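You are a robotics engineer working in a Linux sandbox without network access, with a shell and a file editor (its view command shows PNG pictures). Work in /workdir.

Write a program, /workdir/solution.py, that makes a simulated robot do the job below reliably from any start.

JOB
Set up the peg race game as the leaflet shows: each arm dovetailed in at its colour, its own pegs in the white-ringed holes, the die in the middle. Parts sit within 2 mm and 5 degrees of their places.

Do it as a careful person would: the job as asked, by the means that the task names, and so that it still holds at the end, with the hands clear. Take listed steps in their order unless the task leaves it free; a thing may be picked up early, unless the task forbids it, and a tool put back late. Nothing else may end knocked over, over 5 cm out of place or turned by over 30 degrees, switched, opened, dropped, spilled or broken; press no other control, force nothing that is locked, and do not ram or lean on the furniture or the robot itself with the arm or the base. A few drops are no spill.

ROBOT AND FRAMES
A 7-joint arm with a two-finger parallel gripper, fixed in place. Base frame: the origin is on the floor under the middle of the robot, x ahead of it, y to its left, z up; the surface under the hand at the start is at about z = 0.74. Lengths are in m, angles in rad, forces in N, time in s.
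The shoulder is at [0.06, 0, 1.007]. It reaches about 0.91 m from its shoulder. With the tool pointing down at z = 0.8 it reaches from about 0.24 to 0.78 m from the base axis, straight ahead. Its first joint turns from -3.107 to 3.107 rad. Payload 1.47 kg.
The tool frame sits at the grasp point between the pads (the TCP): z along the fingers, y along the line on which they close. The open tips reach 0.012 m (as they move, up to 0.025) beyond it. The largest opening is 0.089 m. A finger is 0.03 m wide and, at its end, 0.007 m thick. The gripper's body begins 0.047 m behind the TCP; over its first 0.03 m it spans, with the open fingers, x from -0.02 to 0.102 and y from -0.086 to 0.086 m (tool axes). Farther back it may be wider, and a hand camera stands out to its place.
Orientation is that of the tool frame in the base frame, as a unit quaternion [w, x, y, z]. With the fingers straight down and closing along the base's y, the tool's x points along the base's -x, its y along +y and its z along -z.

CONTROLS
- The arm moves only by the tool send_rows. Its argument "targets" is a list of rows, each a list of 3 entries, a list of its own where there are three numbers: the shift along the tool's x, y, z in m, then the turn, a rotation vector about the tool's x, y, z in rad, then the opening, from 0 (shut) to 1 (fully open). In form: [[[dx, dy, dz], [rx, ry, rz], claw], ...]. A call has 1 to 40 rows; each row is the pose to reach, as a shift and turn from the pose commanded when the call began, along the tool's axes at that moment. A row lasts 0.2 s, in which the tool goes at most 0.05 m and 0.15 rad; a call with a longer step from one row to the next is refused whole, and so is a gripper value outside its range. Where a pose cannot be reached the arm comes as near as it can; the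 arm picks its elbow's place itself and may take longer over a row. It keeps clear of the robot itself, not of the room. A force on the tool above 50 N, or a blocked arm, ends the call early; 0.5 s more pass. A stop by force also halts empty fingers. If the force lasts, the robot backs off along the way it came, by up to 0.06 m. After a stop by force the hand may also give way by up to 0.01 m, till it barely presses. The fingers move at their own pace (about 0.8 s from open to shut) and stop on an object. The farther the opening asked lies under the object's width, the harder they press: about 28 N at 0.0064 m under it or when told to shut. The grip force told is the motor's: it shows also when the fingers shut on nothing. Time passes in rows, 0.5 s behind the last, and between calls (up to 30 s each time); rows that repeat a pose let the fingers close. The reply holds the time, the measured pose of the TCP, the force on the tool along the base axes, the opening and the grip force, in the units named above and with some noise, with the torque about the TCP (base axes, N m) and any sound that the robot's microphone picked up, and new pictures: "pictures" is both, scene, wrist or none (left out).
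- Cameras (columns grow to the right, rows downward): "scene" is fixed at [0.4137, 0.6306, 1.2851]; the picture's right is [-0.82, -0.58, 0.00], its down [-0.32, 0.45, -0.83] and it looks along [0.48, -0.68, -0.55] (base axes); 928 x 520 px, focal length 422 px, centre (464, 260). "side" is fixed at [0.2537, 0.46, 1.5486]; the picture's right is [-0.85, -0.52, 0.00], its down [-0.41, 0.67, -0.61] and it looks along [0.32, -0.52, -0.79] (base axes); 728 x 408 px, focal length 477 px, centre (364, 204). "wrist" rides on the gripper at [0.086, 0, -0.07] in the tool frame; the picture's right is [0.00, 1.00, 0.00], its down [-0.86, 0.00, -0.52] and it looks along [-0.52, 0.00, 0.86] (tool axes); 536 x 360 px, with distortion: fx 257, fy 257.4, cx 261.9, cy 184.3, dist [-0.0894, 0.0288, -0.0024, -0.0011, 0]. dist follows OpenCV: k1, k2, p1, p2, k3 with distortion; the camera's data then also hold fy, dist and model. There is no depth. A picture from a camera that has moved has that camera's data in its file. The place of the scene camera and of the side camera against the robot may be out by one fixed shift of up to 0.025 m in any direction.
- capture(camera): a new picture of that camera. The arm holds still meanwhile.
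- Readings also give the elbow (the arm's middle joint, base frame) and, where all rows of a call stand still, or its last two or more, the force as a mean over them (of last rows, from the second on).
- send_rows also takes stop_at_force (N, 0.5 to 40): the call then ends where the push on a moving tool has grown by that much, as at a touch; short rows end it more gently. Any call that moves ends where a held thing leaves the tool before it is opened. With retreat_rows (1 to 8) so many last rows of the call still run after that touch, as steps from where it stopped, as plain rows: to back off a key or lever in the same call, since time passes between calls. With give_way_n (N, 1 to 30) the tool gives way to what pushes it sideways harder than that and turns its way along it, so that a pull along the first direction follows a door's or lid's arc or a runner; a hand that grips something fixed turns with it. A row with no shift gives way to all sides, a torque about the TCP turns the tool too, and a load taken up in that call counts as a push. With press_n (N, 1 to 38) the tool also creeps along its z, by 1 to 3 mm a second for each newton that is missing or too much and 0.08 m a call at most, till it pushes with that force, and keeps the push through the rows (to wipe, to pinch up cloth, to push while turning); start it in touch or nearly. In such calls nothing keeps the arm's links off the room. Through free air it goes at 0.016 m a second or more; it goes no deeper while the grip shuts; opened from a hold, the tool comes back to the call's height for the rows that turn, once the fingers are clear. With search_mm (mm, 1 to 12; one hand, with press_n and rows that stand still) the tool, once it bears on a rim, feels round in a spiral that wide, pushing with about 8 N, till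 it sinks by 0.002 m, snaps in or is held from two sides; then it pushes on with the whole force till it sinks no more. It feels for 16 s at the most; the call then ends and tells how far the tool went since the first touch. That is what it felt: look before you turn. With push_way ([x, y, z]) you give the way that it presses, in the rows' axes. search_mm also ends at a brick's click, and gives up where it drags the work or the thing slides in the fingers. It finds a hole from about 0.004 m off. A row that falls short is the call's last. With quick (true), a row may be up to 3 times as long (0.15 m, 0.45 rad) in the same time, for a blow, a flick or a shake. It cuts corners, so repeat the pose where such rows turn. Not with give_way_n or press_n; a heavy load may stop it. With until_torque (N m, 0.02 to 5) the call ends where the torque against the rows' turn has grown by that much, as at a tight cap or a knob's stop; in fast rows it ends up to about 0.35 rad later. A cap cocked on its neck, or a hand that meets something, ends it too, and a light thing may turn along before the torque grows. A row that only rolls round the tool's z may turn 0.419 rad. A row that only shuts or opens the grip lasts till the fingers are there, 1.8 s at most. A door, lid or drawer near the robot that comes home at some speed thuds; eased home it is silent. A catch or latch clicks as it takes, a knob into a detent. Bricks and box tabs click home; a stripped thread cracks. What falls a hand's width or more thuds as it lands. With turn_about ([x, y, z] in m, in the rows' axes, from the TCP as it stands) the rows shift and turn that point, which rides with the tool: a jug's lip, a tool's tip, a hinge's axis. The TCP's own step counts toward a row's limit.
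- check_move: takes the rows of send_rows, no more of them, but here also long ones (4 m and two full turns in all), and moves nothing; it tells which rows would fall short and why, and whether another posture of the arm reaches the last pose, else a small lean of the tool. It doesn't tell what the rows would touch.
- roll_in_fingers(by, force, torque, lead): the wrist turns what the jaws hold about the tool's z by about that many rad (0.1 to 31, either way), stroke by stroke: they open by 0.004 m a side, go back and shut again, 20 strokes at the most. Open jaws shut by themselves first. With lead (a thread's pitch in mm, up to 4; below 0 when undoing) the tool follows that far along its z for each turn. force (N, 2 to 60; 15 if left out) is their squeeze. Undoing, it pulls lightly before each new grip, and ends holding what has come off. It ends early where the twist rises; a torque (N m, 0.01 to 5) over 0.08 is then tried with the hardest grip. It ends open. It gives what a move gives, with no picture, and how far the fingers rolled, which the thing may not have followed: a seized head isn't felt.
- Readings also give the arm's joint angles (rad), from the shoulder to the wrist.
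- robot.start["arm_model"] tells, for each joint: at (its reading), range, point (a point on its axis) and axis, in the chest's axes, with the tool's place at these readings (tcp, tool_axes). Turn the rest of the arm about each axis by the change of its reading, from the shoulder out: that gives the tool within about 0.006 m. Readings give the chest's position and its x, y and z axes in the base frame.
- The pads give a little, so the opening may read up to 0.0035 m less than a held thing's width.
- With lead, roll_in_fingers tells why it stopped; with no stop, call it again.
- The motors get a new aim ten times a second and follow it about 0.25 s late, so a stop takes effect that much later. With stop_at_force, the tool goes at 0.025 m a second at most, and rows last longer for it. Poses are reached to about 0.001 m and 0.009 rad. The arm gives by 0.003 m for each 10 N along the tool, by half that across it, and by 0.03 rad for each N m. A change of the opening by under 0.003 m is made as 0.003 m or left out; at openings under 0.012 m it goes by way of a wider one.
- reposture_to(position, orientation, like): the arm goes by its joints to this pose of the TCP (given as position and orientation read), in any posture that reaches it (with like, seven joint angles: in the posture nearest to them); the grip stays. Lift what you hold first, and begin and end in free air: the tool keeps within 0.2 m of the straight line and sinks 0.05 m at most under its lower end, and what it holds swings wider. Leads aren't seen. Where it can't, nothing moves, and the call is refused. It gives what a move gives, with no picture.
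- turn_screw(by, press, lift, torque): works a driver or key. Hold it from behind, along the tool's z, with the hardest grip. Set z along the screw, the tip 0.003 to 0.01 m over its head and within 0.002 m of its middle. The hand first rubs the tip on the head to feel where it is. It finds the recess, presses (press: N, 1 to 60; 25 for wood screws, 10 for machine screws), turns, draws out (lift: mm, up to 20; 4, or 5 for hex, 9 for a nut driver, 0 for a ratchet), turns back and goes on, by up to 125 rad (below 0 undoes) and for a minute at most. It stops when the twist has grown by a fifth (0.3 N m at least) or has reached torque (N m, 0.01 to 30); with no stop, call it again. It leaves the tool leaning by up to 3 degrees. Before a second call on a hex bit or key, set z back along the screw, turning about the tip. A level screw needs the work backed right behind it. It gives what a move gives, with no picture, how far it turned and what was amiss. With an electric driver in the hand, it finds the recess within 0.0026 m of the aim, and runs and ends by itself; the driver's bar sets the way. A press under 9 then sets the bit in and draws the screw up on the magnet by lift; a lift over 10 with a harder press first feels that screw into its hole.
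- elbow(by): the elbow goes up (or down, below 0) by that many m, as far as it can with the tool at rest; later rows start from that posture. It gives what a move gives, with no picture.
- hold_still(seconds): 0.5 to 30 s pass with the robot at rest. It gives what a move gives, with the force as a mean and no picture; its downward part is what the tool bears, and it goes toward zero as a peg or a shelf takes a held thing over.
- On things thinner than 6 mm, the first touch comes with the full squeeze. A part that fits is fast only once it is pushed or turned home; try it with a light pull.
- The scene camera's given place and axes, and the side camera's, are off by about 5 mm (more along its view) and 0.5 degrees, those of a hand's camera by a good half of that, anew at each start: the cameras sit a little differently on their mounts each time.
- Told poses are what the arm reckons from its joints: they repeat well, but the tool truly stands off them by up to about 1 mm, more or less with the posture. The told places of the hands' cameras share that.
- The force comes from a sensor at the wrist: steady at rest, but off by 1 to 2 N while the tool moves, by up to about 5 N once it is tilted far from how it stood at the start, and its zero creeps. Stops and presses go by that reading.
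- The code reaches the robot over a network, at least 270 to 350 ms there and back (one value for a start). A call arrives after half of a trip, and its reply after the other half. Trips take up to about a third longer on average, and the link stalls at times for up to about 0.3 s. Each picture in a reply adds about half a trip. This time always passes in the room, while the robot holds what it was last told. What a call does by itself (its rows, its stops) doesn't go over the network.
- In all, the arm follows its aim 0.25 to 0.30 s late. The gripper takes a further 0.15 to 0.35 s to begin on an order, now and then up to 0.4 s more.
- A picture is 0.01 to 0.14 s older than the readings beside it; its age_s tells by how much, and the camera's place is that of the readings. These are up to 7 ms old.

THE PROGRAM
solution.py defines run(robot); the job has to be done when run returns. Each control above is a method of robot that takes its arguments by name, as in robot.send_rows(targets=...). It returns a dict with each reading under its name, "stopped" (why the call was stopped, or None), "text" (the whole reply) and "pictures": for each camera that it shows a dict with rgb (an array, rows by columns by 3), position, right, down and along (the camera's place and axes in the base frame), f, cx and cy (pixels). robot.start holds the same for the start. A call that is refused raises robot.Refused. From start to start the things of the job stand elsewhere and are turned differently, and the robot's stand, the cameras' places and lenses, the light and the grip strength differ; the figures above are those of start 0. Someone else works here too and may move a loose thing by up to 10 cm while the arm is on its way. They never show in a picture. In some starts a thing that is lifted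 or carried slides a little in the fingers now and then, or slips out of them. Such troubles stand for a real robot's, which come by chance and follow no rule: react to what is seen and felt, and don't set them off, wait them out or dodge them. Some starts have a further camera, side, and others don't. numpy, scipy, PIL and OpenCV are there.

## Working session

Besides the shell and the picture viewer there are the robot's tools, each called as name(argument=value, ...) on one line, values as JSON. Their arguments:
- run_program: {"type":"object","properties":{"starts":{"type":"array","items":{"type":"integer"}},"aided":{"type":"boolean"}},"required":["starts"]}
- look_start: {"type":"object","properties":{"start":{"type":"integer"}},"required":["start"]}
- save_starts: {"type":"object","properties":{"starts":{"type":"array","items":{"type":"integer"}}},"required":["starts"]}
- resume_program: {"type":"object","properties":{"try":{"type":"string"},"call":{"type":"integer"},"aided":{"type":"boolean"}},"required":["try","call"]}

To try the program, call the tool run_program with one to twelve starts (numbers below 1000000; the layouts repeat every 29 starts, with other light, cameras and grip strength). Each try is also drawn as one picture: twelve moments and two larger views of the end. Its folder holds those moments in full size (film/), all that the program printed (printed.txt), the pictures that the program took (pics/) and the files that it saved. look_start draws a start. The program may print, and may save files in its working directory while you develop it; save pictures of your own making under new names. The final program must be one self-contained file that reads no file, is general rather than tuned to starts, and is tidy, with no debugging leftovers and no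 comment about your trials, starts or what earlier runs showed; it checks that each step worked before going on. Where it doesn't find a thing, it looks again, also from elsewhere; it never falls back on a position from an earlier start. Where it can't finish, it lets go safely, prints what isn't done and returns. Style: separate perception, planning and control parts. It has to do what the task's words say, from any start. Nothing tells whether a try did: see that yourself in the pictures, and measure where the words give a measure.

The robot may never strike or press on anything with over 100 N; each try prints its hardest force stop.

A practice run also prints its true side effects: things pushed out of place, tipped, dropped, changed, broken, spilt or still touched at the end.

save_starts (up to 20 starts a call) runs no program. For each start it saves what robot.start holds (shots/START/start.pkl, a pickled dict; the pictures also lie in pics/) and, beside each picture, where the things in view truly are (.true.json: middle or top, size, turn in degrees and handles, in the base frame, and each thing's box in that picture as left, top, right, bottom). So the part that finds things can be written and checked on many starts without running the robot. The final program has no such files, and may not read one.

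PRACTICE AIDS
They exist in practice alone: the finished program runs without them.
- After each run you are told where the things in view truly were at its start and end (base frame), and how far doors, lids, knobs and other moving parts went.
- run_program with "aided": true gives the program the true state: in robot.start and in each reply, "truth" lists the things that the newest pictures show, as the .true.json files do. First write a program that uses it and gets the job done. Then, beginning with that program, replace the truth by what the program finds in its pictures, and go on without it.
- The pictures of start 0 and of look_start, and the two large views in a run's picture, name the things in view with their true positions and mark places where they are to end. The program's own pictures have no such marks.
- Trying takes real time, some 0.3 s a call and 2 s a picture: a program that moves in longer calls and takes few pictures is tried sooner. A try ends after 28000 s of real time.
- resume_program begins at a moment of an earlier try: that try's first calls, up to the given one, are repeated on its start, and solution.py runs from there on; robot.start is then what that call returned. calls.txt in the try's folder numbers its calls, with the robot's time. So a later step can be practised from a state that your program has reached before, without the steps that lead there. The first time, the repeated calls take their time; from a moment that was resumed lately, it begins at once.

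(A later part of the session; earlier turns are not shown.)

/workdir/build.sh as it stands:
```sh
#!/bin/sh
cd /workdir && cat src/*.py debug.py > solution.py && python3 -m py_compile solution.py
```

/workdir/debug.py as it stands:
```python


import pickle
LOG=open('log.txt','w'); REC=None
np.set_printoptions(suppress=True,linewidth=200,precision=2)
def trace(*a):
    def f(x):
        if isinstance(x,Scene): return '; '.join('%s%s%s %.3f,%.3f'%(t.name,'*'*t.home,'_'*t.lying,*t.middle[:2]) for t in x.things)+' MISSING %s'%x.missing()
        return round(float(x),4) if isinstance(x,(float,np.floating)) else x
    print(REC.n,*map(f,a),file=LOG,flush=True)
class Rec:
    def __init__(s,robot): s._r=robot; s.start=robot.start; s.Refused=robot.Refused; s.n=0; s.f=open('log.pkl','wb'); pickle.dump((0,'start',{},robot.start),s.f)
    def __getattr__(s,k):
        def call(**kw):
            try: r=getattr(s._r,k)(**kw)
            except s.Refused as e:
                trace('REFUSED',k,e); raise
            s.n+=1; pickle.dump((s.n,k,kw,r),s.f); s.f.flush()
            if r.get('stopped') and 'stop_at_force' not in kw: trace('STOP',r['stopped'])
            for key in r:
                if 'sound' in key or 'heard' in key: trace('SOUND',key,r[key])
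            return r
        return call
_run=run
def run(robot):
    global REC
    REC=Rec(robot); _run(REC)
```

```bash
cd /workdir && ./build.sh && wc -l src/*.py solution.py && cat src/10_model.py src/20_view.py
```

```text
   293 src/10_model.py
   346 src/20_view.py
   287 src/30_find.py
   198 src/35_scene.py
    97 src/37_close.py
   294 src/40_plan.py
   134 src/50_control.py
   413 src/60_task.py
  2089 solution.py
  4151 total
"""Sets up the peg race game: hub, four dovetailed arms, eight pegs and the die.

The file has five parts: models (shapes of the parts and of the hand), perception
(hand camera -> poses), planning (where to build, how to grip), control (arm
motion) and the task (the leaflet's steps, each one checked before the next).
"""
from collections import Counter
from contextlib import suppress
from dataclasses import dataclass, replace
from functools import cached_property, lru_cache, partial

import cv2
import numpy as np
from scipy.optimize import least_squares
from scipy.spatial.transform import Rotation

# =============================================================================
# Models
# =============================================================================

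TABLE = 0.74
THICK = 0.018                       # of hub, arms and peg blocks
TOP = TABLE + THICK
UP = np.array([0.0, 0.0, 1.0])
COLOURS = ("green", "blue", "red", "yellow")    # anticlockwise round the hub


def wrap(angle):
    return (angle + np.pi) % (2 * np.pi) - np.pi


def unit(v):
    return v / np.maximum(np.linalg.norm(v, axis=-1, keepdims=True), 1e-12)


def turn(rotvec):
    return Rotation.from_rotvec(rotvec).as_matrix()


def turn_z(angle):
    c, s = np.cos(angle), np.sin(angle)
    return np.array([[c, -s, 0.0], [s, c, 0.0], [0.0, 0.0, 1.0]])


def heading(v):
    return float(np.arctan2(v[1], v[0]))


def toward(angle):
    return np.array([np.cos(angle), np.sin(angle), 0.0])


def grid(xs, ys, zs=(0.0,)):
    return np.stack(np.meshgrid(xs, ys, zs, indexing="ij"), -1).reshape(-1, 3)


def span(low, high, step):
    return np.linspace(low, high, int(np.ceil(abs(high - low) / step - 1e-9)) + 1)


def circle(radius, count, centre=(0.0, 0.0, 0.0)):
    angles = np.arange(count) * 2 * np.pi / count
    return np.c_[radius * np.cos(angles), radius * np.sin(angles), 0 * angles] + centre


def outline(corners, step):
    """Points along a closed polygon."""
    corners = np.asarray(corners, float)
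    sides = zip(corners, np.roll(corners, -1, 0))
    return np.vstack([np.linspace(a, b, max(1, round(np.linalg.norm(b - a) / step)), endpoint=False)
                      for a, b in sides])


class Frame:
    """A rigid pose. frame(points) maps the frame's own points to its parent."""

    def __init__(self, p=(0.0, 0.0, 0.0), R=np.eye(3)):
        self.p, self.R = np.array(p, float), np.array(R, float)

    @classmethod
    def flat(cls, x, y, z, yaw):
        return cls((x, y, z), turn_z(yaw))

    def __call__(self, points):
        return np.asarray(points, float) @ self.R.T + self.p

    def __matmul__(self, other):
        return Frame(self(other.p), self.R @ other.R)

    def local(self, points):
        return (np.asarray(points, float) - self.p) @ self.R

    @property
    def inverse(self):
        return Frame(-self.p @ self.R, self.R.T)

    @property
    def yaw(self):
        return heading(self.R[:, 0])

    @property
    def tilt(self):
        return float(np.arccos(np.clip(self.R[2, 2], -1, 1)))

    def moved(self, twist):
        """Shifted, and turned about its own origin, along the parent's axes."""
        return Frame(self.p + twist[:3], turn(twist[3:]) @ self.R)

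    def gap(self, other):
        """Distance and angle to another pose."""
        return (float(np.linalg.norm(self.p - other.p)),
                float(Rotation.from_matrix(self.R.T @ other.R).magnitude()))


# Hub: origin in the middle of its top, x toward the green socket.
HUB_HALF = 0.045
SOCKET_NECK = 0.0115                # half width at the mouth
MARK_NEAR, MARK_FAR, MARK_FLARE = 0.0126, 0.0284, 0.553
POCKET_HALF = 0.0103

# Arm: origin on its top where the dovetail begins, x toward the ringed end.
ARM_LENGTH, ARM_HALF = 0.088, 0.026
TAIL = np.array([[0, 0.011, 0], [-0.016, 0.016, 0], [-0.016, -0.016, 0], [0, -0.011, 0]])
HOLES = grid(0.013 + 0.021 * np.arange(4), (-0.0165, 0.0, 0.0165))
RINGED = (9, 11)
HOLE_RADIUS, RING_RADIUS = 0.004, 0.0092
JOINT_GAP = 0.0002

# Peg: origin at the end of its stem, z toward the head. Rows are height, radius.
PEG_LENGTH, STEM_LENGTH, STEM_RADIUS, HEAD_RADIUS = 0.038, 0.013, 0.0038, 0.0075
HEAD_PROFILE = np.array([[0.013, 0.0070], [0.021, 0.0072], [0.030, 0.0073], [0.033, 0.0067],
                         [0.0355, 0.0052], [0.0372, 0.0030], [0.038, 0.0005]])
HEAD_MIDDLE = np.array([0.0, 0.0, 0.026])
LYING_PITCH = np.radians(93)         # the head tapers, so a lying peg holds its stem up a little

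DIE_HALF = 0.0095                   # origin in the middle of its top
POCKET_DEPTH = 0.0087
BLOCK_HALF = (0.075, 0.0225)        # origin in the middle of its top
BLOCK_HOLES = grid((-0.054, -0.018, 0.018, 0.054), (0.0,))

# Leaflet: origin in the middle of its foot, x toward the wall behind it.
LEAFLET_HALF, LEAFLET_LEAN, LEAFLET_HEIGHT, LEAFLET_DEPTH = 0.21, 0.14, 0.268, 0.2
WALL_BEHIND, SHELF_DEPTH, SHELF_HEIGHT = 0.245, 0.12, 1.12


def ringed_place(index):
    """Place of a peg in its arm's frame."""
    return Frame(HOLES[index] - STEM_LENGTH * UP)


def socket(colour):
    """Place of an arm in the hub's frame."""
    angle = COLOURS.index(colour) * np.pi / 2
    return Frame(toward(angle) * (HUB_HALF + JOINT_GAP), turn_z(angle))


def prism(xs, ys, height):
    return grid(xs, ys, (0.0, -height))


HEAD_POINTS = np.vstack([circle(r, 32, (0, 0, h)) for h, r in HEAD_PROFILE])
STEM_POINTS = np.vstack([circle(STEM_RADIUS, 24, (0, 0, h)) for h in (0.0, STEM_LENGTH)])
HULLS = {
    "hub": prism((-HUB_HALF, HUB_HALF), (-HUB_HALF, HUB_HALF), THICK),
    "arm": np.vstack([prism((0, ARM_LENGTH), (-ARM_HALF, ARM_HALF), THICK), TAIL, TAIL - THICK * UP]),
    "peg": np.vstack([HEAD_POINTS[::4], STEM_POINTS[::3]]),
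    "die": prism((-DIE_HALF, DIE_HALF), (-DIE_HALF, DIE_HALF), 2 * DIE_HALF),
    "block": prism((-BLOCK_HALF[0], BLOCK_HALF[0]), (-BLOCK_HALF[1], BLOCK_HALF[1]), THICK),
    "leaflet": np.vstack([grid((0, LEAFLET_DEPTH), (-LEAFLET_HALF, LEAFLET_HALF)),
                          grid((LEAFLET_LEAN,), (-LEAFLET_HALF, LEAFLET_HALF), (LEAFLET_HEIGHT,))]),
}


@dataclass(eq=False)
class Thing:
    kind: str
    pose: Frame
    colour: str = None
    score: float = 0.0              # how well the pictures bear it out
    home: bool = False              # in its place in the game

    @property
    def name(self):
        return f"{self.colour} {self.kind}" if self.colour else self.kind

    @property
    def hull(self):
        return self.pose(HULLS[self.kind])

    @property
    def middle(self):
        if self.kind == "peg":
            return self.pose(HEAD_MIDDLE)
        return self.pose((ARM_LENGTH / 2, 0, 0)) if self.kind == "arm" else self.pose.p

    @property
    def lying(self):
        return self.kind == "peg" and self.pose.tilt > 0.7


def lying_peg(head, direction, floor=TABLE):
    """Pose of a peg on its side, from its head's middle and the heading from stem to head."""
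    R = turn_z(direction) @ turn((0, LYING_PITCH, 0))
    return Frame(np.array([head[0], head[1], floor + HEAD_RADIUS - 0.0002]) - R @ HEAD_MIDDLE, R)


# The hand, in the tool frame.
FULL_OPEN = 0.0887
FINGER_HALF = 0.015
CAMERA_AT = np.array([0.0863, 0.0, -0.0703])


def finger_tip(opening):
    """How far the finger tips reach beyond the TCP: they swing on a four-bar linkage."""
    return float(np.sqrt(0.0547 ** 2 - (opening / 2 - 0.0093) ** 2) - 0.030)


def finger_boxes(opening):
    """Rows of low and high corners: tip, shank, knuckle and links of either finger."""
    tip, y = finger_tip(opening), opening / 2
    right = np.array([
        [[-FINGER_HALF, y, tip - 0.023], [FINGER_HALF, y + 0.007, tip]],
        [[-FINGER_HALF, y, tip - 0.045], [FINGER_HALF, y + 0.014, tip - 0.023]],
        [[-0.016, y + 0.002, tip - 0.060], [0.016, y + 0.024, tip - 0.045]],
        [[-0.018, 0.008, tip - 0.075], [0.018, y + 0.036, tip - 0.058]]])
    left = right.copy()
    left[:, :, 1] = -right[:, ::-1, 1]
    return np.concatenate([right, left])


def body_boxes(opening):
    """Gripper body with its linkage, camera with its bracket, and the last wrist link."""
    wide = 0.064 + 0.25 * opening
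    return np.array([
        [[-0.020, -wide, -0.100], [0.020, wide, -0.047]],
        [[0.020, -0.030, -0.110], [0.102, 0.030, -0.047]],
        [[0.020, -0.030, -0.160], [0.112, 0.030, -0.065]],
        [[-0.040, -0.056, -0.160], [0.040, 0.056, -0.077]],
        [[-0.048, -0.048, -0.300], [0.048, 0.048, -0.160]]])


def box_corners(box):
    return grid(box[:, 0], box[:, 1], box[:, 2])


@dataclass(frozen=True, eq=False)
class Stance:
    """A pose of the tool with the fingers closing on a level line.

    side is the heading of the camera's side of the hand. It is not wrapped, so that it
    also tells how the wrist is wound. lean tips the fingers toward that heading.
    """
    p: np.ndarray
    side: float
    lean: float = 0.0

    @classmethod
    def near(cls, frame, side=None):
        """The stance nearest to a pose, wound like the given side, or else as little as may be."""
        side = heading(frame.p) if side is None else side
        return cls(frame.p, side + wrap(heading(frame.R[:, 1]) + np.pi / 2 - side),
                   float(np.arctan2(frame.R[2, 0], -frame.R[2, 2])))

    @property
    def winding(self):
        return self.side - heading(self.p)

    @cached_property
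    def R(self):
        return turn_z(self.side) @ turn((0, -self.lean, 0)) @ np.diag([1.0, -1.0, -1.0])

    @property
    def frame(self):
        return Frame(self.p, self.R)

    def shifted(self, by):
        return replace(self, p=self.p + by)

    def raised(self, by):
        return self.shifted(by * UP)

    def at_height(self, z):
        return self.raised(z - self.p[2])

    def blend(self, other, share):
        return Stance(self.p + share * (other.p - self.p), self.side + share * (other.side - self.side),
                      self.lean + share * (other.lean - self.lean))


def stance_with(point, in_tool, side, lean):
    """The stance that puts a point of the tool frame on a point of the room, wrist unwound."""
    p = point - Stance(point, side, lean).R @ np.asarray(in_tool, float)
    return Stance(p, heading(p) + wrap(side - heading(p)), lean)


# =============================================================================
# Perception: one picture
# =============================================================================

OTHER, BARE, WOOD, BROWN, WHITE, DARK, HIDDEN = range(7)
LABEL = {colour: HIDDEN + 1 + k for k, colour in enumerate(COLOURS)}
# Mixes of table-relative R, G, B that are high on a paint and near zero on greys and on the table.
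PAINT = {"green": (-1, 1, 0), "blue": (-0.5, -0.5, 1), "red": (1, -1, 0), "yellow": (0, 1, -1)}
BRIGHTEST = {"green": (0, 1, 0), "blue": (0, 0, 1), "red": (1, 0, 0), "yellow": (0.5, 0.5, 0)}
DIMMEST = {"green": (1, 0, 0), "blue": (1, 0, 0), "red": (0, 1, 0), "yellow": (0, 0, 1)}


def disc(radius):
    return cv2.getStructuringElement(cv2.MORPH_ELLIPSE, (2 * radius + 1, 2 * radius + 1))


def blobs(mask, least):
    """Area, middle and pixel mask of each connected patch."""
    count, index, stats, middles = cv2.connectedComponentsWithStats(mask.astype(np.uint8), connectivity=4)
    return [(stats[k, 4], middles[k], index == k) for k in range(1, count) if stats[k, 4] >= least]


class Camera:
    """What is learnt about the hand camera during a run."""

    def __init__(self):
        self.mount = np.zeros(6)    # true against told pose, in the camera's own axes
        self.calibrated = False
        self.table_tint = None


class View:
    """A picture of the hand camera with its geometry and a label for each pixel."""

    def __init__(self, reply, camera):
        picture = reply["pictures"]["wrist"]
        self.camera = camera
        self.rgb = np.asarray(picture["rgb"], np.float32)
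        self.height, self.width = self.rgb.shape[:2]
        self.focal = np.array([picture["f"], picture.get("fy", picture["f"])])
        self.centre = np.array([picture["cx"], picture["cy"]])
        self.distortion = np.array(picture.get("dist", np.zeros(5)), float)
        self.opening = reply["opening"]
        axes = Rotation.from_matrix(np.c_[picture["right"], picture["down"], picture["along"]]).as_matrix()
        w, x, y, z = reply["orientation"]
        self.tool = Frame(reply["position"], Rotation.from_quat([x, y, z, w]).as_matrix())
        self.told = Frame(self.tool(CAMERA_AT), axes)
        self.pose = self.mounted(camera.mount)
        boxes = [*finger_boxes(self.opening), body_boxes(self.opening)[0]]
        self.hidden = self.cover([self.tool(box_corners(box)) for box in boxes], 4)
        self.screen = None
        self._label()

    def mounted(self, mount):
        return self.told @ Frame(mount[:3], turn(mount[3:]))

    def project(self, points, pose=None):
        """Pixels of points of the room; those far outside the lens's field end up off the picture."""
        q = (pose or self.pose).local(points)
        depth = np.maximum(q[..., 2], 0.5 * np.hypot(q[..., 0], q[..., 1]) + 1e-9)
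        x, y = q[..., 0] / depth, q[..., 1] / depth
        k1, k2, p1, p2, k3 = self.distortion
        r2 = x * x + y * y
        gain = 1 + r2 * (k1 + r2 * (k2 + r2 * k3))
        return np.stack([x * gain + 2 * p1 * x * y + p2 * (r2 + 2 * x * x),
                         y * gain + p1 * (r2 + 2 * y * y) + 2 * p2 * x * y], -1) * self.focal + self.centre

    def ray(self, pixels):
        pixels = np.asarray(pixels, float)
        matrix = np.array([[self.focal[0], 0, self.centre[0]], [0, self.focal[1], self.centre[1]], [0, 0, 1]])
        flat = cv2.undistortPointsIter(pixels.reshape(-1, 1, 2), matrix, self.distortion, None, None,
                                       (cv2.TERM_CRITERIA_COUNT, 20, 0)).reshape(-1, 2)
        return unit(np.c_[flat, np.ones(len(flat))] @ self.pose.R.T).reshape(pixels.shape[:-1] + (3,))

    def on_plane(self, pixels, z):
        ray = self.ray(pixels)
        return self.pose.p + ray * ((z - self.pose.p[2]) / np.minimum(ray[..., 2], -1e-3))[..., None]

    def scale(self, point):
        """Pixels per metre at a point."""
        return self.focal[0] / max(self.pose.local(point)[2], 0.03)

    def cover(self, hulls, margin=0):
        """Mask of the pixels that convex bodies take up."""
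        mask = np.zeros((self.height, self.width), np.uint8)
        for hull in hulls:
            edges = np.vstack([hull, (hull + np.roll(hull, 1, 0)) / 2])
            front = edges[self.pose.local(edges)[:, 2] > 0.005]
            if len(front) >= 3:
                cv2.fillConvexPoly(mask, cv2.convexHull(np.round(self.project(front)).astype(np.int32)), 1)
        return (cv2.dilate(mask, disc(margin)) if margin else mask).astype(bool)

    def read(self, image, pixels, outside):
        """Nearest-pixel lookup."""
        u, v = np.round(pixels[..., 0]).astype(int), np.round(pixels[..., 1]).astype(int)
        inside = (u >= 1) & (v >= 1) & (u < self.width - 1) & (v < self.height - 1)
        return np.where(inside, image[np.clip(v, 0, self.height - 1), np.clip(u, 0, self.width - 1)], outside)

    def hide(self, hull):
        """Leaves out the pixels of something that is in the way."""
        self.hidden = self.hidden | self.cover([hull], 3)
        self.labels = np.where(self.hidden, HIDDEN, self.labels).astype(np.uint8)

    def screen_by(self, leaflet):
        """From now on, what lies behind the leaflet's face counts as hidden."""
        self.screen = leaflet and (self.cover([leaflet.hull], 2), leaflet.pose)

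    def labels_at(self, points):
        pixels = self.project(points)
        labels = self.read(self.labels, pixels, HIDDEN)
        if self.screen:
            mask, pose = self.screen
            behind = pose.local(points) @ (1, 0, -LEAFLET_LEAN / LEAFLET_HEIGHT) > 0
            labels = np.where(behind & self.read(mask, pixels, False), HIDDEN, labels)
        return labels

    def sees(self, points):
        return float(np.mean(self.labels_at(points) != HIDDEN))

    def share(self, points, *labels):
        """Of the points in sight, the share that has one of the labels; and the share in sight."""
        found = self.labels_at(points)
        seen = found != HIDDEN
        return float(np.isin(found, labels).sum() / max(seen.sum(), 1)), float(seen.mean())

    def _table_colour(self, tint, light):
        """The commonest tint among the brighter pixels, near the one seen before."""
        usable = ~self.hidden & (light > np.log(35))
        tint, light = tint[usable][::5], light[usable][::5]
        known = self.camera.table_tint
        guess, reach = (np.array([0.13, -0.29]), 0.2) if known is None else (known, 0.08)
        for width in (reach, 0.08, 0.05, 0.04, 0.04):
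            near = np.linalg.norm(tint - guess, axis=1) < width
            if near.sum() < 100:
                return guess, np.median(light)
            guess = np.median(tint[near], 0)
        return guess, np.median(light[near])

    def _label(self):
        soft = np.log(cv2.GaussianBlur(self.rgb, (0, 0), 0.7) + 6)
        tint = soft[..., (0, 2)] - soft[..., 1:2]
        light = np.log(np.exp(soft).mean(-1))
        self.tint, level = self._table_colour(tint, light)
        u, v = (tint - self.tint).transpose(2, 0, 1)
        light = light - level
        table = np.exp([self.tint[0], 0, self.tint[1]])
        self.relative = (self.rgb / (np.exp(level) * table / table.mean())).astype(np.float32)
        labels = np.full(light.shape, OTHER, np.uint8)
        labels[(u > 0.05) & (u < 0.4) & (v < -0.1) & (light > -0.9)] = WOOD
        labels[(u > 0.16) & (u < 0.6) & (v > -0.45) & (v < 0.12) & (light < -0.45)] = BROWN
        labels[(np.abs(u) < 0.09) & (np.abs(v) < 0.12) & (u - v < 0.15) & (light > -1.1)] = BARE
        labels[(v > 0.13) & (v < 0.5) & (u < 0.05) & (u > -0.3) & (light > -0.25)] = WHITE
        labels[light < -1.45] = DARK
        lit = light > -1.9
        labels[lit & (u < -0.35) & (v < 0.25)] = LABEL["green"]
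        labels[lit & (v > 0.62) & (u < 0.1)] = LABEL["blue"]
        labels[lit & (u > 0.68) & (v > -0.45)] = LABEL["red"]
        labels[lit & (v < -0.52) & (u > -0.15) & (u < 0.45) & (light > -1.0)] = LABEL["yellow"]
        labels[self.hidden] = HIDDEN
        self.labels, self.light = labels, light

    def edges(self, mix, pixels, normals, reach):
        """Finds the steepest fall of a colour mix along each normal: its offset and its step."""
        offsets = np.linspace(-reach - 1, reach + 1, int(8 * (reach + 1)) + 1)
        spots = (pixels[:, None] + normals[:, None] * offsets[:, None]).astype(np.float32)
        along = (normals[:, None, ::-1] * (0.6, -0.6)).astype(np.float32)
        image = self.relative @ np.asarray(mix, np.float32)
        profile = sum(cv2.remap(image, spots + k * along, None, cv2.INTER_CUBIC,
                                borderMode=cv2.BORDER_REPLICATE) for k in (-1, 0, 1)) / 3
        fall = np.clip(profile[:, :-4] - profile[:, 4:], 0, None)
        offsets = offsets[2:-2]
        peak = (fall * (1 - 0.25 * (offsets / offsets[-1]) ** 2)).argmax(1)
        step = fall[np.arange(len(fall)), peak]
        weight = np.clip(fall - 0.55 * step[:, None], 0, None) * (np.abs(offsets - offsets[peak, None]) < 2.2)
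        return (weight * offsets).sum(1) / np.maximum(weight.sum(1), 1e-9), step


# =============================================================================
# Perception: fitting a part's edges to pictures
# =============================================================================

@dataclass
class Matches:
    """Model points, the picture's normals there, and the pixels at which their edges were found."""
    view: View
    points: np.ndarray
    normals: np.ndarray
    pixels: np.ndarray

    def errors(self, pose, camera_pose=None):
        return ((self.view.project(pose(self.points), camera_pose) - self.pixels) * self.normals).sum(1)


def match_edges(view, pose, points, outward, mix, reach, least, blind=None):
    """Searches along the normals of model edges. Returns normals, pixels and which are usable."""
    pixels = view.project(pose(points))
    along = view.project(pose(points + 1e-4 * np.cross(UP, outward))) - pixels
    normals = unit(along[:, ::-1] * (1, -1))
    normals *= np.sign(((view.project(pose(points + 1e-4 * outward)) - pixels) * normals).sum(1))[:, None]
    offset, step = view.edges(mix, pixels, normals, reach)
    usable = (step > least) & ~view.read(view.hidden if blind is None else blind, pixels, True)
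    return normals, pixels + normals * offset[:, None], usable


def gather(view, parts):
    points, normals, pixels = (np.vstack(column) for column in zip(*parts))
    return Matches(view, points, normals, pixels)


def arm_matches(view, thing, reach, blind=None):
    """Rims of the holes and of the white rings. A rim counts only if most of it shows."""
    ring = circle(1.0, 16)
    reach = max(1.0, min(reach, 0.0035) * view.scale(thing.middle))
    parts = []
    for ringed in (False, True):
        centres = HOLES[[k for k in range(len(HOLES)) if (k in RINGED) == ringed]]
        points = (centres[:, None] + ring * (RING_RADIUS if ringed else HOLE_RADIUS)).reshape(-1, 3)
        mix = DIMMEST[thing.colour] if ringed else -np.array(BRIGHTEST[thing.colour])
        normals, pixels, usable = match_edges(view, thing.pose, points, np.tile(ring, (len(centres), 1)),
                                              mix, reach, 0.06, blind)
        usable = usable.reshape(len(centres), -1)
        usable = (usable & np.roll(usable, len(ring) // 2, 1) & (usable.mean(1, keepdims=True) > 0.7)).ravel()
        parts.append((points[usable], normals[usable], pixels[usable]))
    return gather(view, parts)


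def hub_matches(view, thing, reach, blind=None):
    """The flanks and the inner edge of each colour mark."""
    radii = np.linspace(MARK_NEAR + 0.002, MARK_FAR - 0.003, 12)
    points = np.vstack([np.c_[radii, sign * MARK_FLARE * radii, 0 * radii] for sign in (1, -1)]
                       + [grid((MARK_NEAR,), np.linspace(-0.005, 0.005, 8))])
    outward = unit(np.repeat([[-MARK_FLARE, 1, 0], [-MARK_FLARE, -1, 0], [-1, 0, 0]], (12, 12, 8), 0))
    reach = max(1.0, reach * view.scale(thing.middle))
    parts = []
    for colour in COLOURS:
        R = socket(colour).R
        normals, pixels, usable = match_edges(view, thing.pose, points @ R.T, outward @ R.T,
                                              PAINT[colour], reach, 0.05, blind)
        parts.append(((points @ R.T)[usable], normals[usable], pixels[usable]))
    return gather(view, parts)


def silhouette(view, pose, points, spacing=1.5):
    """Model points along the outline of a convex body, their pixels and the outward normals."""
    pixels = view.project(pose(points))
    order = cv2.convexHull(pixels.astype(np.float32), returnPoints=False).ravel()
    order = np.append(order, order[0])
    length = np.r_[0, np.cumsum(np.linalg.norm(np.diff(pixels[order], axis=0), axis=1))]
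    stops = np.linspace(0, length[-1], int(np.clip(length[-1] / spacing, 16, 120)), endpoint=False)
    rim = np.stack([np.interp(stops, length, points[order, k]) for k in range(3)], 1)
    pixels = view.project(pose(rim))
    normals = unit((np.roll(pixels, -1, 0) - np.roll(pixels, 1, 0))[:, ::-1] * (1, -1))
    return rim, pixels, normals * np.sign(((pixels - pixels.mean(0)) * normals).sum(1))[:, None]


def outline_matches(view, thing, points, mix, reach, least, blind):
    rim, pixels, normals = silhouette(view, thing.pose, points)
    offset, step = view.edges(mix, pixels, normals, max(1.0, reach * view.scale(thing.middle)))
    usable = (step > least) & ~view.read(view.hidden if blind is None else blind, pixels, True)
    return Matches(view, rim[usable], normals[usable], (pixels + normals * offset[:, None])[usable])


def peg_matches(view, thing, reach, blind=None):
    return outline_matches(view, thing, HEAD_POINTS, PAINT[thing.colour], reach, 0.04, blind)


def die_matches(view, thing, reach, blind=None):
    return outline_matches(view, thing, HULLS["die"], (-0.7, 0, 1), reach, 0.03, blind)


MATCHERS = {"arm": arm_matches, "hub": hub_matches, "peg": peg_matches, "die": die_matches}
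SLIDE = np.eye(6)[[0, 1]]           # freedoms of a fit, as twists along the room's axes
SHIFT = np.eye(6)[[0, 1, 2]]
FLAT = np.eye(6)[[0, 1, 5]]
FREE = np.eye(6)


@dataclass
class Fit:
    pose: Frame
    count: int                      # edge points that agree with the pose
    share: float                    # their share among all that were found
    matches: list


def fit(thing, views, freedoms, reaches=(0.003, 0.002, 0.001, 0.0007), blind=None, hold=None):
    """Moves a part's pose along the given twists until its edges lie on those in the pictures.

    hold gives the expected size of the move along each twist, for freedoms that barely show.
    Blur makes a bright patch look larger, so all outlines may also swell alike by a few pixels' tenths.
    """
    pose, pivot = thing.pose, thing.pose.local(thing.middle)
    total = np.zeros(len(freedoms) + 1)
    stiffness = np.diag(1 / np.square([*(np.full(len(freedoms), 0.05) if hold is None else hold), 1.5]))

    def moved(base, amounts):
        return Frame(base(pivot), base.R).moved(amounts @ freedoms) @ Frame(-pivot)

    def misfit(candidate):
        return np.concatenate([m.errors(candidate) for m in found]) + total[-1]

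    for reach in reaches:
        found = [MATCHERS[thing.kind](view, replace(thing, pose=pose), reach, blind) for view in views]
        found = [m for m in found if len(m.points) >= 6]
        if not found:
            return Fit(pose, 0, 0.0, [])
        for _ in range(4):
            errors = misfit(pose)
            slopes = [(misfit(moved(pose, 1e-5 * e)) - errors) / 1e-5 for e in np.eye(len(freedoms))]
            slopes = np.stack(slopes + [np.ones(len(errors))], 1)
            weights = 1 / (1 + (errors / max(0.4, 1.5 * np.median(np.abs(errors)))) ** 2)
            step = -np.linalg.solve(slopes.T @ (slopes * weights[:, None]) + stiffness,
                                    slopes.T @ (errors * weights) + stiffness @ total)
            pose, total = moved(pose, step[:-1]), total + step
    agree = np.abs(misfit(pose)) < 0.9
    return Fit(pose, int(agree.sum()), float(agree.mean()), found)


def calibrate(camera, things, views):
    """Finds how the camera truly sits on the hand, from parts seen flat on the table from several sides."""
    for reaches in ((0.004, 0.003, 0.002, 0.001), (0.001, 0.0007)):
        sightings = []
        for index, thing in enumerate(things):
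            for view in views:
                near = np.linalg.norm(thing.middle - view.pose.p) < 0.5
                result = fit(thing, [view], FLAT, reaches) if near else None
                if result and result.count >= 50 and result.share > 0.8:
                    sightings.append((index, result.matches[0]))

        def unpack(x):
            return [thing.pose.moved(x[6 + 3 * k:9 + 3 * k] @ FLAT) for k, thing in enumerate(things)]

        def misfit(x):
            poses = unpack(x)
            errors = [m.errors(poses[k], m.view.mounted(x[:6])) for k, m in sightings]
            return np.concatenate(errors + [x[:3] / 0.002, x[3:6] / 0.004, x[6:] / 0.05])

        start = np.r_[camera.mount, np.zeros(3 * len(things))]
        solved = least_squares(misfit, start, loss="soft_l1", f_scale=0.5, x_scale=1e-3, max_nfev=25).x
        camera.mount, camera.calibrated = solved[:6], True
        for thing, pose in zip(things, unpack(solved)):
            thing.pose = pose
        for view in views:
            view.pose = view.mounted(camera.mount)
```

```bash
cd /workdir && cat src/60_task.py
```

```text
# =============================================================================
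# The task
# =============================================================================

SURVEY_STEP = 0.42
DEPTH = {"arm": THICK, "peg": STEM_LENGTH, "die": POCKET_DEPTH}
LEAD = {"hub": (0, 0, -THICK), "arm": (-0.008, 0, -THICK), "peg": (0, 0, 0), "die": (0, 0, -2 * DIE_HALF)}


class Setback(Exception):
    """A step did not work, or the table is not as it was last seen."""


def overview(bearing, far=False):
    return Stance(toward(bearing) * (0.6 if far else 0.42) + UP, bearing, 0.68 if far else 0.18)


class Job:
    def __init__(self, robot):
        self.camera = Camera()
        self.hand = Hand(robot)
        self.scene = None
        self.held = None            # the thing in the fingers, with its pose in the tool frame
        self.fresh = False          # nothing has been touched since the last survey
        self.felt = set()           # places in which a part was felt to be all the way down
        self.tries = Counter()

    # ----- Moving ------------------------------------------------------------

    @property
    def carried(self):
        return [self.held.hull] if self.held else []

    @property
    def room(self):
        return Room(self.scene, without=[self.held.origin] if self.held else [])

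    def way_to(self, stance):
        return route(self.room, self.hand.stance, stance, max(self.hand.opening, 0.03), self.carried)

    def travel(self, stance):
        """A free way to a stance, after straightening the arm out if it could not follow it."""
        way = self.way_to(stance)
        if not (way and self.hand.reaches(way)):
            trace("untangle", bool(way), self.hand.joints)
            self.rise()
            way = self.way_to(stance)
        if way is None:
            raise Setback("there is no free way")
        return way

    def go(self, *path, **options):
        arrived = self.hand.move(*path, **{"speed": 0.14 if self.held else 0.2, **options})
        self.check_hold()
        if not arrived:
            raise Setback("the arm was held up")

    def feel(self, stance, speed, force):
        """Goes toward a stance till something is touched. Tells whether it was."""
        self.hand.move(stance, speed=speed, touch=force)
        self.check_hold()
        return bool(self.hand.reply["stopped"])

    def check_hold(self):
        if self.held and self.hand.opening < WIDTH[self.held.kind] - 0.006:
            name, self.held = self.held.name, None
            raise Setback(f"the {name} slipped out of the fingers")

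    def rise(self):
        """Draws the hand up and in, and gives the arm its easy posture."""
        hand = self.hand
        easy = overview(float(np.clip(heading(hand.stance.p), -1.6, 1.6)))
        if self.scene:
            above = hand.stance.at_height(max(hand.stance.p[2], 0.9))
            above = above.shifted(-toward(heading(above.p)) * max(0.0, np.hypot(*above.p[:2]) - 0.58))
            hand.move(cruising(hand.stance, hand.opening, self.carried), above)
        hand.unwind(easy.shifted(0.08 * toward(easy.side) - 0.1 * UP) if self.held else easy)
        self.check_hold()

    # ----- Looking -----------------------------------------------------------

    def look(self, *path):
        self.go(*path, look=True)
        view = View(self.hand.reply, self.camera)
        view.screen_by(self.scene and self.scene.leaflet)
        return view

    def look_at(self, point, stance):
        """A close picture of a point, with the hand turned much as it will be in a stance there."""
        return self.look(*self.travel(facing(point, stance.side, min(stance.lean, 0.6), self.carried)))

    def look_around(self, point, nearest=0.2, windings=(-1.2, 0.0, 1.2)):
        """Pictures of a point from as many of the given sides as can be reached."""
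        views = []
        for winding in windings:
            stances = [facing(point, heading(point) + winding * share, lean, nearest=nearest)
                       for share, lean in ((1.0, 0.25), (0.6, 0.6), (0.3, 0.9))]
            ways = (self.way_to(stance) for stance in stances if strain(stance) < np.inf)
            way = next((way for way in ways if way and self.hand.reaches(way)), None)
            if way:
                views.append(self.look(*way))
        return views

    def sweep(self, shift):
        """Pictures of the whole table: a near ring out to the table's ends, and back along a far one."""
        hand, views, bearings = self.hand, [], []

        def visit(stance):
            if hand.move(*arc(hand.stance, stance), look=True) or (hand.unwind(stance) and hand.move(stance, look=True)):
                views.append(View(hand.reply, self.camera))
                if self.camera.table_tint is None:
                    self.camera.table_tint = views[0].tint

        hand.set_opening(0.012)
        self.rise()
        start = heading(hand.stance.p) + shift
        for sign in (-1, 1):
            bearing = start + (sign > 0) * SURVEY_STEP
            while abs(bearing) < 1.9:
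                visit(overview(bearing))
                bearings.append(bearing)
                if len(views) > 1 and np.mean(views[-1].labels[:views[-1].height // 2] == BARE) < 0.4:
                    break
                bearing += sign * SURVEY_STEP
        for bearing in sorted(bearings, reverse=True)[1:]:
            visit(overview(bearing + SURVEY_STEP / 2, far=True))
        return views

    def survey(self):
        """Finds everything anew, with a second round from other places if something is missing."""
        views = self.sweep(0.0)
        self.scene = Scene(views, self.scene and self.scene.leaflet)
        parts = [thing for thing in self.scene.flats if thing.kind != "block"]
        if parts and not self.camera.calibrated:
            middle = min(parts, key=lambda thing: abs(np.hypot(*thing.middle[:2]) - 0.52)).middle
            views += self.look_around(middle, 0.14, (1.9, 0.0, -1.9))
            calibrate(self.camera, parts, views)
            trace("mount", self.camera.mount * 1000, len(views))
            self.scene = Scene(views)
        if self.scene.missing():
            trace("missing", self.scene.missing())
            self.scene = Scene(views + self.sweep(SURVEY_STEP / 2), self.scene.leaflet)
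        self.fresh = True
        trace("scene", self.scene)

    def locate(self, thing, view):
        """Finds a thing anew in a close picture. Tells whether it lay much as expected."""
        found = refind(thing, view, self.scene)
        trace("locate", thing.name, found and (found.middle - thing.middle) * 1000, found and found.score)
        as_expected = found is not None
        if found is None and thing.kind == "peg":
            found = nearest_peg(thing, self.look_around(thing.middle), self.scene)
            trace("inspect", found and (found.lying, found.middle, found.score))
        if found is None:
            raise Setback(f"the {thing.name} is not where it was")
        self.scene.update(thing, found.pose)
        self.check_round(thing.middle, view)
        return as_expected

    def check_round(self, point, view):
        if not self.fresh and self.tries["strangers"] < 4 and self.scene.strangers(view, point):
            self.tries["strangers"] += 1
            raise Setback("something lies where nothing was")

    # ----- Handling ----------------------------------------------------------

    def choose(self, thing, goals, failures):
        """The best move that the arm can follow all the way; after failures, one further down the list."""
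        options = moves(self.scene, thing, goals)
        skip = 3 * failures % max(len(options), 1)
        room = Room(self.scene, without=[thing])
        for move in (options[skip:] + options[:skip])[:14]:
            take, put = move.grasp.stance(thing.pose), move.grasp.stance(move.goal)
            opening, carried = move.grasp.opening, [move.grasp.tool.local(HULLS[thing.kind])]
            stops = [self.hand.stance, facing(thing.middle, take.side, min(take.lean, 0.6)), take, put]
            legs = [route(room, a, b, opening, carried if a is take else ()) for a, b in zip(stops, stops[1:])]
            if all(legs) and self.hand.reaches(sum(legs, [])):
                trace("move", thing.name, "take", round(take.winding, 1), round(take.lean, 2), "put", round(put.winding, 1), round(put.lean, 2), move.grasp.opening, options.index(move), len(options))
                return move
        trace("no move", thing.name, len(options))
        return None

    def pick(self, thing, grasp):
        """Takes a thing up. Tells whether it did; if it lies otherwise than planned, it is left there."""
        hand = self.hand
        hand.set_opening(grasp.opening)
        if not self.locate(thing, self.look_at(thing.middle, grasp.stance(thing.pose))):
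            return False
        stance = grasp.stance(thing.pose, hand.stance.side)
        way = self.travel(stance)
        seen = refind(thing, self.look(*way[:-1], stance.raised(min(0.035, way[-2].p[2] - stance.p[2]))), self.scene)
        trace("hover", seen and (seen.middle - thing.middle) * 1000, seen and seen.score)
        if seen is None or np.linalg.norm(seen.middle - thing.middle) > 0.004:
            self.fresh = False
            return False
        self.fresh = False
        self.go(stance, touch=5)
        width = hand.grip(0.0)
        trace("grip", thing.name, width, (hand.measured.p - stance.p) * 1000)
        if abs(width - WIDTH[thing.kind]) > 0.004:
            raise Setback(f"the fingers did not get a good hold of the {thing.name}")
        self.held = Held.of(thing, hand.measured)
        self.go(stance.raised(0.02), speed=0.05)
        return True

    def stance_for(self, goal, side=None):
        """The stance that brings the held thing to a pose."""
        rough = Stance.near(goal @ self.held.pose.inverse, side)
        lead = LEAD[self.held.kind]
        return rough.shifted(goal(lead) - rough.frame(self.held.pose(lead)))

    def sight(self, point, goal):
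        """Looks at a point past the held thing, and at how the fingers have that thing."""
        view = self.look_at(point, self.stance_for(goal))
        self.held.refit(view)
        return view

    def release(self, pose):
        thing, self.held = self.held.origin, None
        thing.pose = pose
        self.hand.grip(WIDTH[thing.kind] + RELEASE)
        self.go(self.hand.stance.raised(0.03), speed=0.08)
        return thing

    def set_down(self, goal, check=True):
        """Puts the held thing on the bare table."""
        if check:
            self.check_round(goal.p, self.sight(goal.p, goal))
        stance = self.stance_for(goal)
        self.go(*self.travel(stance)[:-1], stance.raised(0.016))
        self.feel(stance.raised(-0.004), 0.008, 2.5)
        trace("down", self.held.name, (self.hand.measured.p - stance.p) * 1000, self.hand.reply["contact_force"], self.hand.reply["stopped"] is not None)
        thing = self.release(goal)
        if check:
            self.locate(thing, self.look_at(thing.middle, stance))

    def put_aside(self, check=True):
        """Puts the held thing on a free spot, from where it can be taken afresh."""
        thing = self.held.origin
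        spots = placings(self.scene, self.room, thing.kind, self.held.pose.inverse,
                         table_poses(self.scene, thing, thing.lying))
        if not spots:
            raise Setback(f"there is no free spot for the {thing.name}")
        self.set_down(spots[0][1], check)

    def lower_into(self, goal):
        """One try at lowering the held thing into its place. Tells how far short of the bottom it ended."""
        hand, kind = self.hand, self.held.kind
        lead, depth = self.held.pose(LEAD[kind]), DEPTH[kind]
        seat = self.stance_for(goal, hand.stance.side)
        entry = seat.raised(depth + 0.002)
        self.go(*self.travel(entry)[:-1], entry.raised(0.012))
        if not self.feel(entry, 0.012, 2.5):
            hand.settle(entry, lead)
            trace("entry", (hand.measured(lead) - goal(LEAD[kind])) * 1000)
            self.feel(hand.stance.at_height(seat.p[2] + depth - 0.005), 0.01, 3.5)
            trace("lead-in", (hand.measured(lead) - goal(LEAD[kind])) * 1000, hand.reply["stopped"] is not None)
            if hand.measured.p[2] < seat.p[2] + depth - 0.0018:
                self.feel(hand.stance.at_height(seat.p[2] - 0.003), 0.02, 9 if kind == "arm" else 5)
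        trace("seat", (hand.measured(lead) - goal(LEAD[kind])) * 1000, hand.reply["contact_force"], hand.reply["stopped"] is not None)
        return (hand.measured(lead) - goal(LEAD[kind]))[2]

    def insert(self, goal):
        """Puts the held thing into the game. If it meets a rim it has slid, and is put down to be taken afresh."""
        kind = self.held.kind
        receiver = self.scene.receiver(self.held)
        place = receiver.pose.inverse @ goal
        for _ in range(3 if kind == "arm" else 2):
            self.locate(receiver, self.sight(receiver.middle, receiver.pose @ place))
            goal = receiver.pose @ place
            short = self.lower_into(goal)
            if short < DEPTH[kind] - 0.004:
                thing = self.release(goal)
                self.examine([thing], [self.look_at(thing.middle, self.hand.stance)])
                if abs(short) < 0.0013 and thing.home:
                    self.felt.add(self.scene.place_of(thing))
                else:
                    self.press(thing, goal)
                return
            self.go(self.hand.stance.raised(0.015), speed=0.04)
            if kind != "arm" and short > DEPTH[kind] + 0.002:
                break
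        self.put_aside()

    def press(self, thing, goal):
        """Pushes a part home with a finger's end, and feels how far down it is."""
        hand = self.hand
        thing.pose = goal
        stance = pressing(self.scene, thing)
        if stance:
            hand.set_opening(0.0)
            self.go(*self.travel(stance.raised(DEPTH[thing.kind] + 0.003)))
            self.feel(stance.raised(-0.004), 0.015, 8)
            short = hand.measured.p[2] - stance.p[2]
            trace("press", thing.name, short * 1000, hand.reply["contact_force"], hand.reply["stopped"] is not None)
            self.go(stance.raised(0.03), speed=0.08)
            thing.home = short < 0.002
            if not thing.home:
                thing.pose = goal.moved(np.r_[short * UP, 0, 0, 0])
        if thing.home:
            self.felt.add(self.scene.place_of(thing))

    def examine(self, things, views):
        """Checks in close pictures that parts sit in their places."""
        for thing in things:
            found = seated(thing, views, self.scene)
            trace("examine", thing.name, found and found.home, found and (found.pose.p - thing.pose.p) * 1000, found and found.score)
            if found is None:
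                raise Setback(f"the {thing.name} is not in its place")
            thing.pose, thing.home = found.pose, found.home

    def let_go(self):
        """Lays down whatever is still in the fingers, on a free spot if it can, and opens them."""
        hand = self.hand
        with suppress(Setback):
            if self.held:
                self.put_aside(check=False)
        if self.held:
            hand.move(hand.stance.raised(TABLE - lowest(hand.stance, hand.opening, self.carried)), touch=3)
        if hand.claw == 0:
            hand.grip(hand.opening + 0.012)
        self.held = None

    # ----- The leaflet's steps -----------------------------------------------

    def carry(self, thing, goals, purpose):
        """Takes a thing to one of the goals. Tells whether there was a way to try."""
        if self.tries[thing.name, purpose] >= 8:
            return False
        if self.hand.tangled:
            trace("tangled", self.hand.joints)
            self.rise()
        move = self.choose(thing, goals, self.tries[thing.name, purpose])
        if move is None:
            return False
        self.tries[thing.name, purpose] += 1
        if self.pick(thing, move.grasp):
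            (self.insert if purpose == "fit" else self.set_down)(move.goal)
        if thing.home:
            self.tries[thing.name, purpose] = 0
        return True

    def make_room(self):
        """Step 1: the hub has to lie where all four arms can go round it."""
        hub = self.scene.hub
        if not self.scene.loose("arm") or site_ratings(self.scene, hub.pose.p[None], np.array([hub.pose.yaw]))[0] > 0:
            return False
        site = best_site(self.scene)
        return bool(site) and self.carry(hub, [site @ Frame(R=turn_z(k * np.pi / 2)) for k in range(4)], "shift")

    def fit_one(self, kind):
        """Steps 2 to 4: one more arm, peg or the die.

        A lying peg is stood up first. What can't be dealt with from where it is goes to a free spot.
        """
        scene = self.scene
        loose = [thing for thing in scene.loose(kind) if scene.places(thing)]
        loose.sort(key=lambda thing: (thing.lying, np.hypot(*thing.middle[:2])))
        for thing in loose:
            goals = sum(map(spins, scene.places(thing)), []) if kind == "peg" else scene.places(thing)
            if self.carry(thing, table_poses(scene, thing), "stand") if thing.lying else self.carry(thing, goals, "fit"):
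                return True
        return any(self.carry(thing, table_poses(scene, thing, thing.lying), "shift") for thing in loose)

    def confirm(self):
        """Looks the game over from close by. Tells whether what was taken for done still is."""
        done = [thing for thing in self.scene.things if thing.home]
        for thing in done:
            if self.scene.place_of(thing) not in self.felt:
                self.press(thing, min(self.scene.places(thing), key=lambda place: sum(place.gap(thing.pose))))
        if not all(thing.home for thing in done):
            return False
        self.hand.set_opening(0.012)
        views = self.look_around(self.scene.hub.middle, 0.24)
        if views:
            self.locate(self.scene.hub, views[0])
            self.examine(done, views)
        return all(thing.home for thing in done)

    def work(self):
        stale, setbacks = True, 0
        while setbacks < 5:
            try:
                if stale:
                    self.survey()
                    stale = False
                if self.scene.hub is None:
                    raise Setback("the hub is not to be seen")
                if not (self.make_room() or self.fit_one("arm") or self.fit_one("peg") or self.fit_one("die")):
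                    if self.confirm():
                        if not self.scene.undone() or self.tries["rounds"] >= 2:
                            return
                        self.tries["rounds"] += 1
                        stale = True
            except Setback as setback:
                print(f"Looking again: {setback}.")
                trace("SETBACK", setback)
                self.let_go()
                stale, setbacks = True, setbacks + 1


def run(robot):
    job = Job(robot)
    try:
        job.work()
    except robot.Refused as refusal:
        print(f"The robot refused a move: {refusal}")
    job.let_go()
    job.rise()
    undone = job.scene.undone() if job.scene else ["the table could not be surveyed"]
    print("Not done: " + "; ".join(undone) if undone else "The game is set up.")
```

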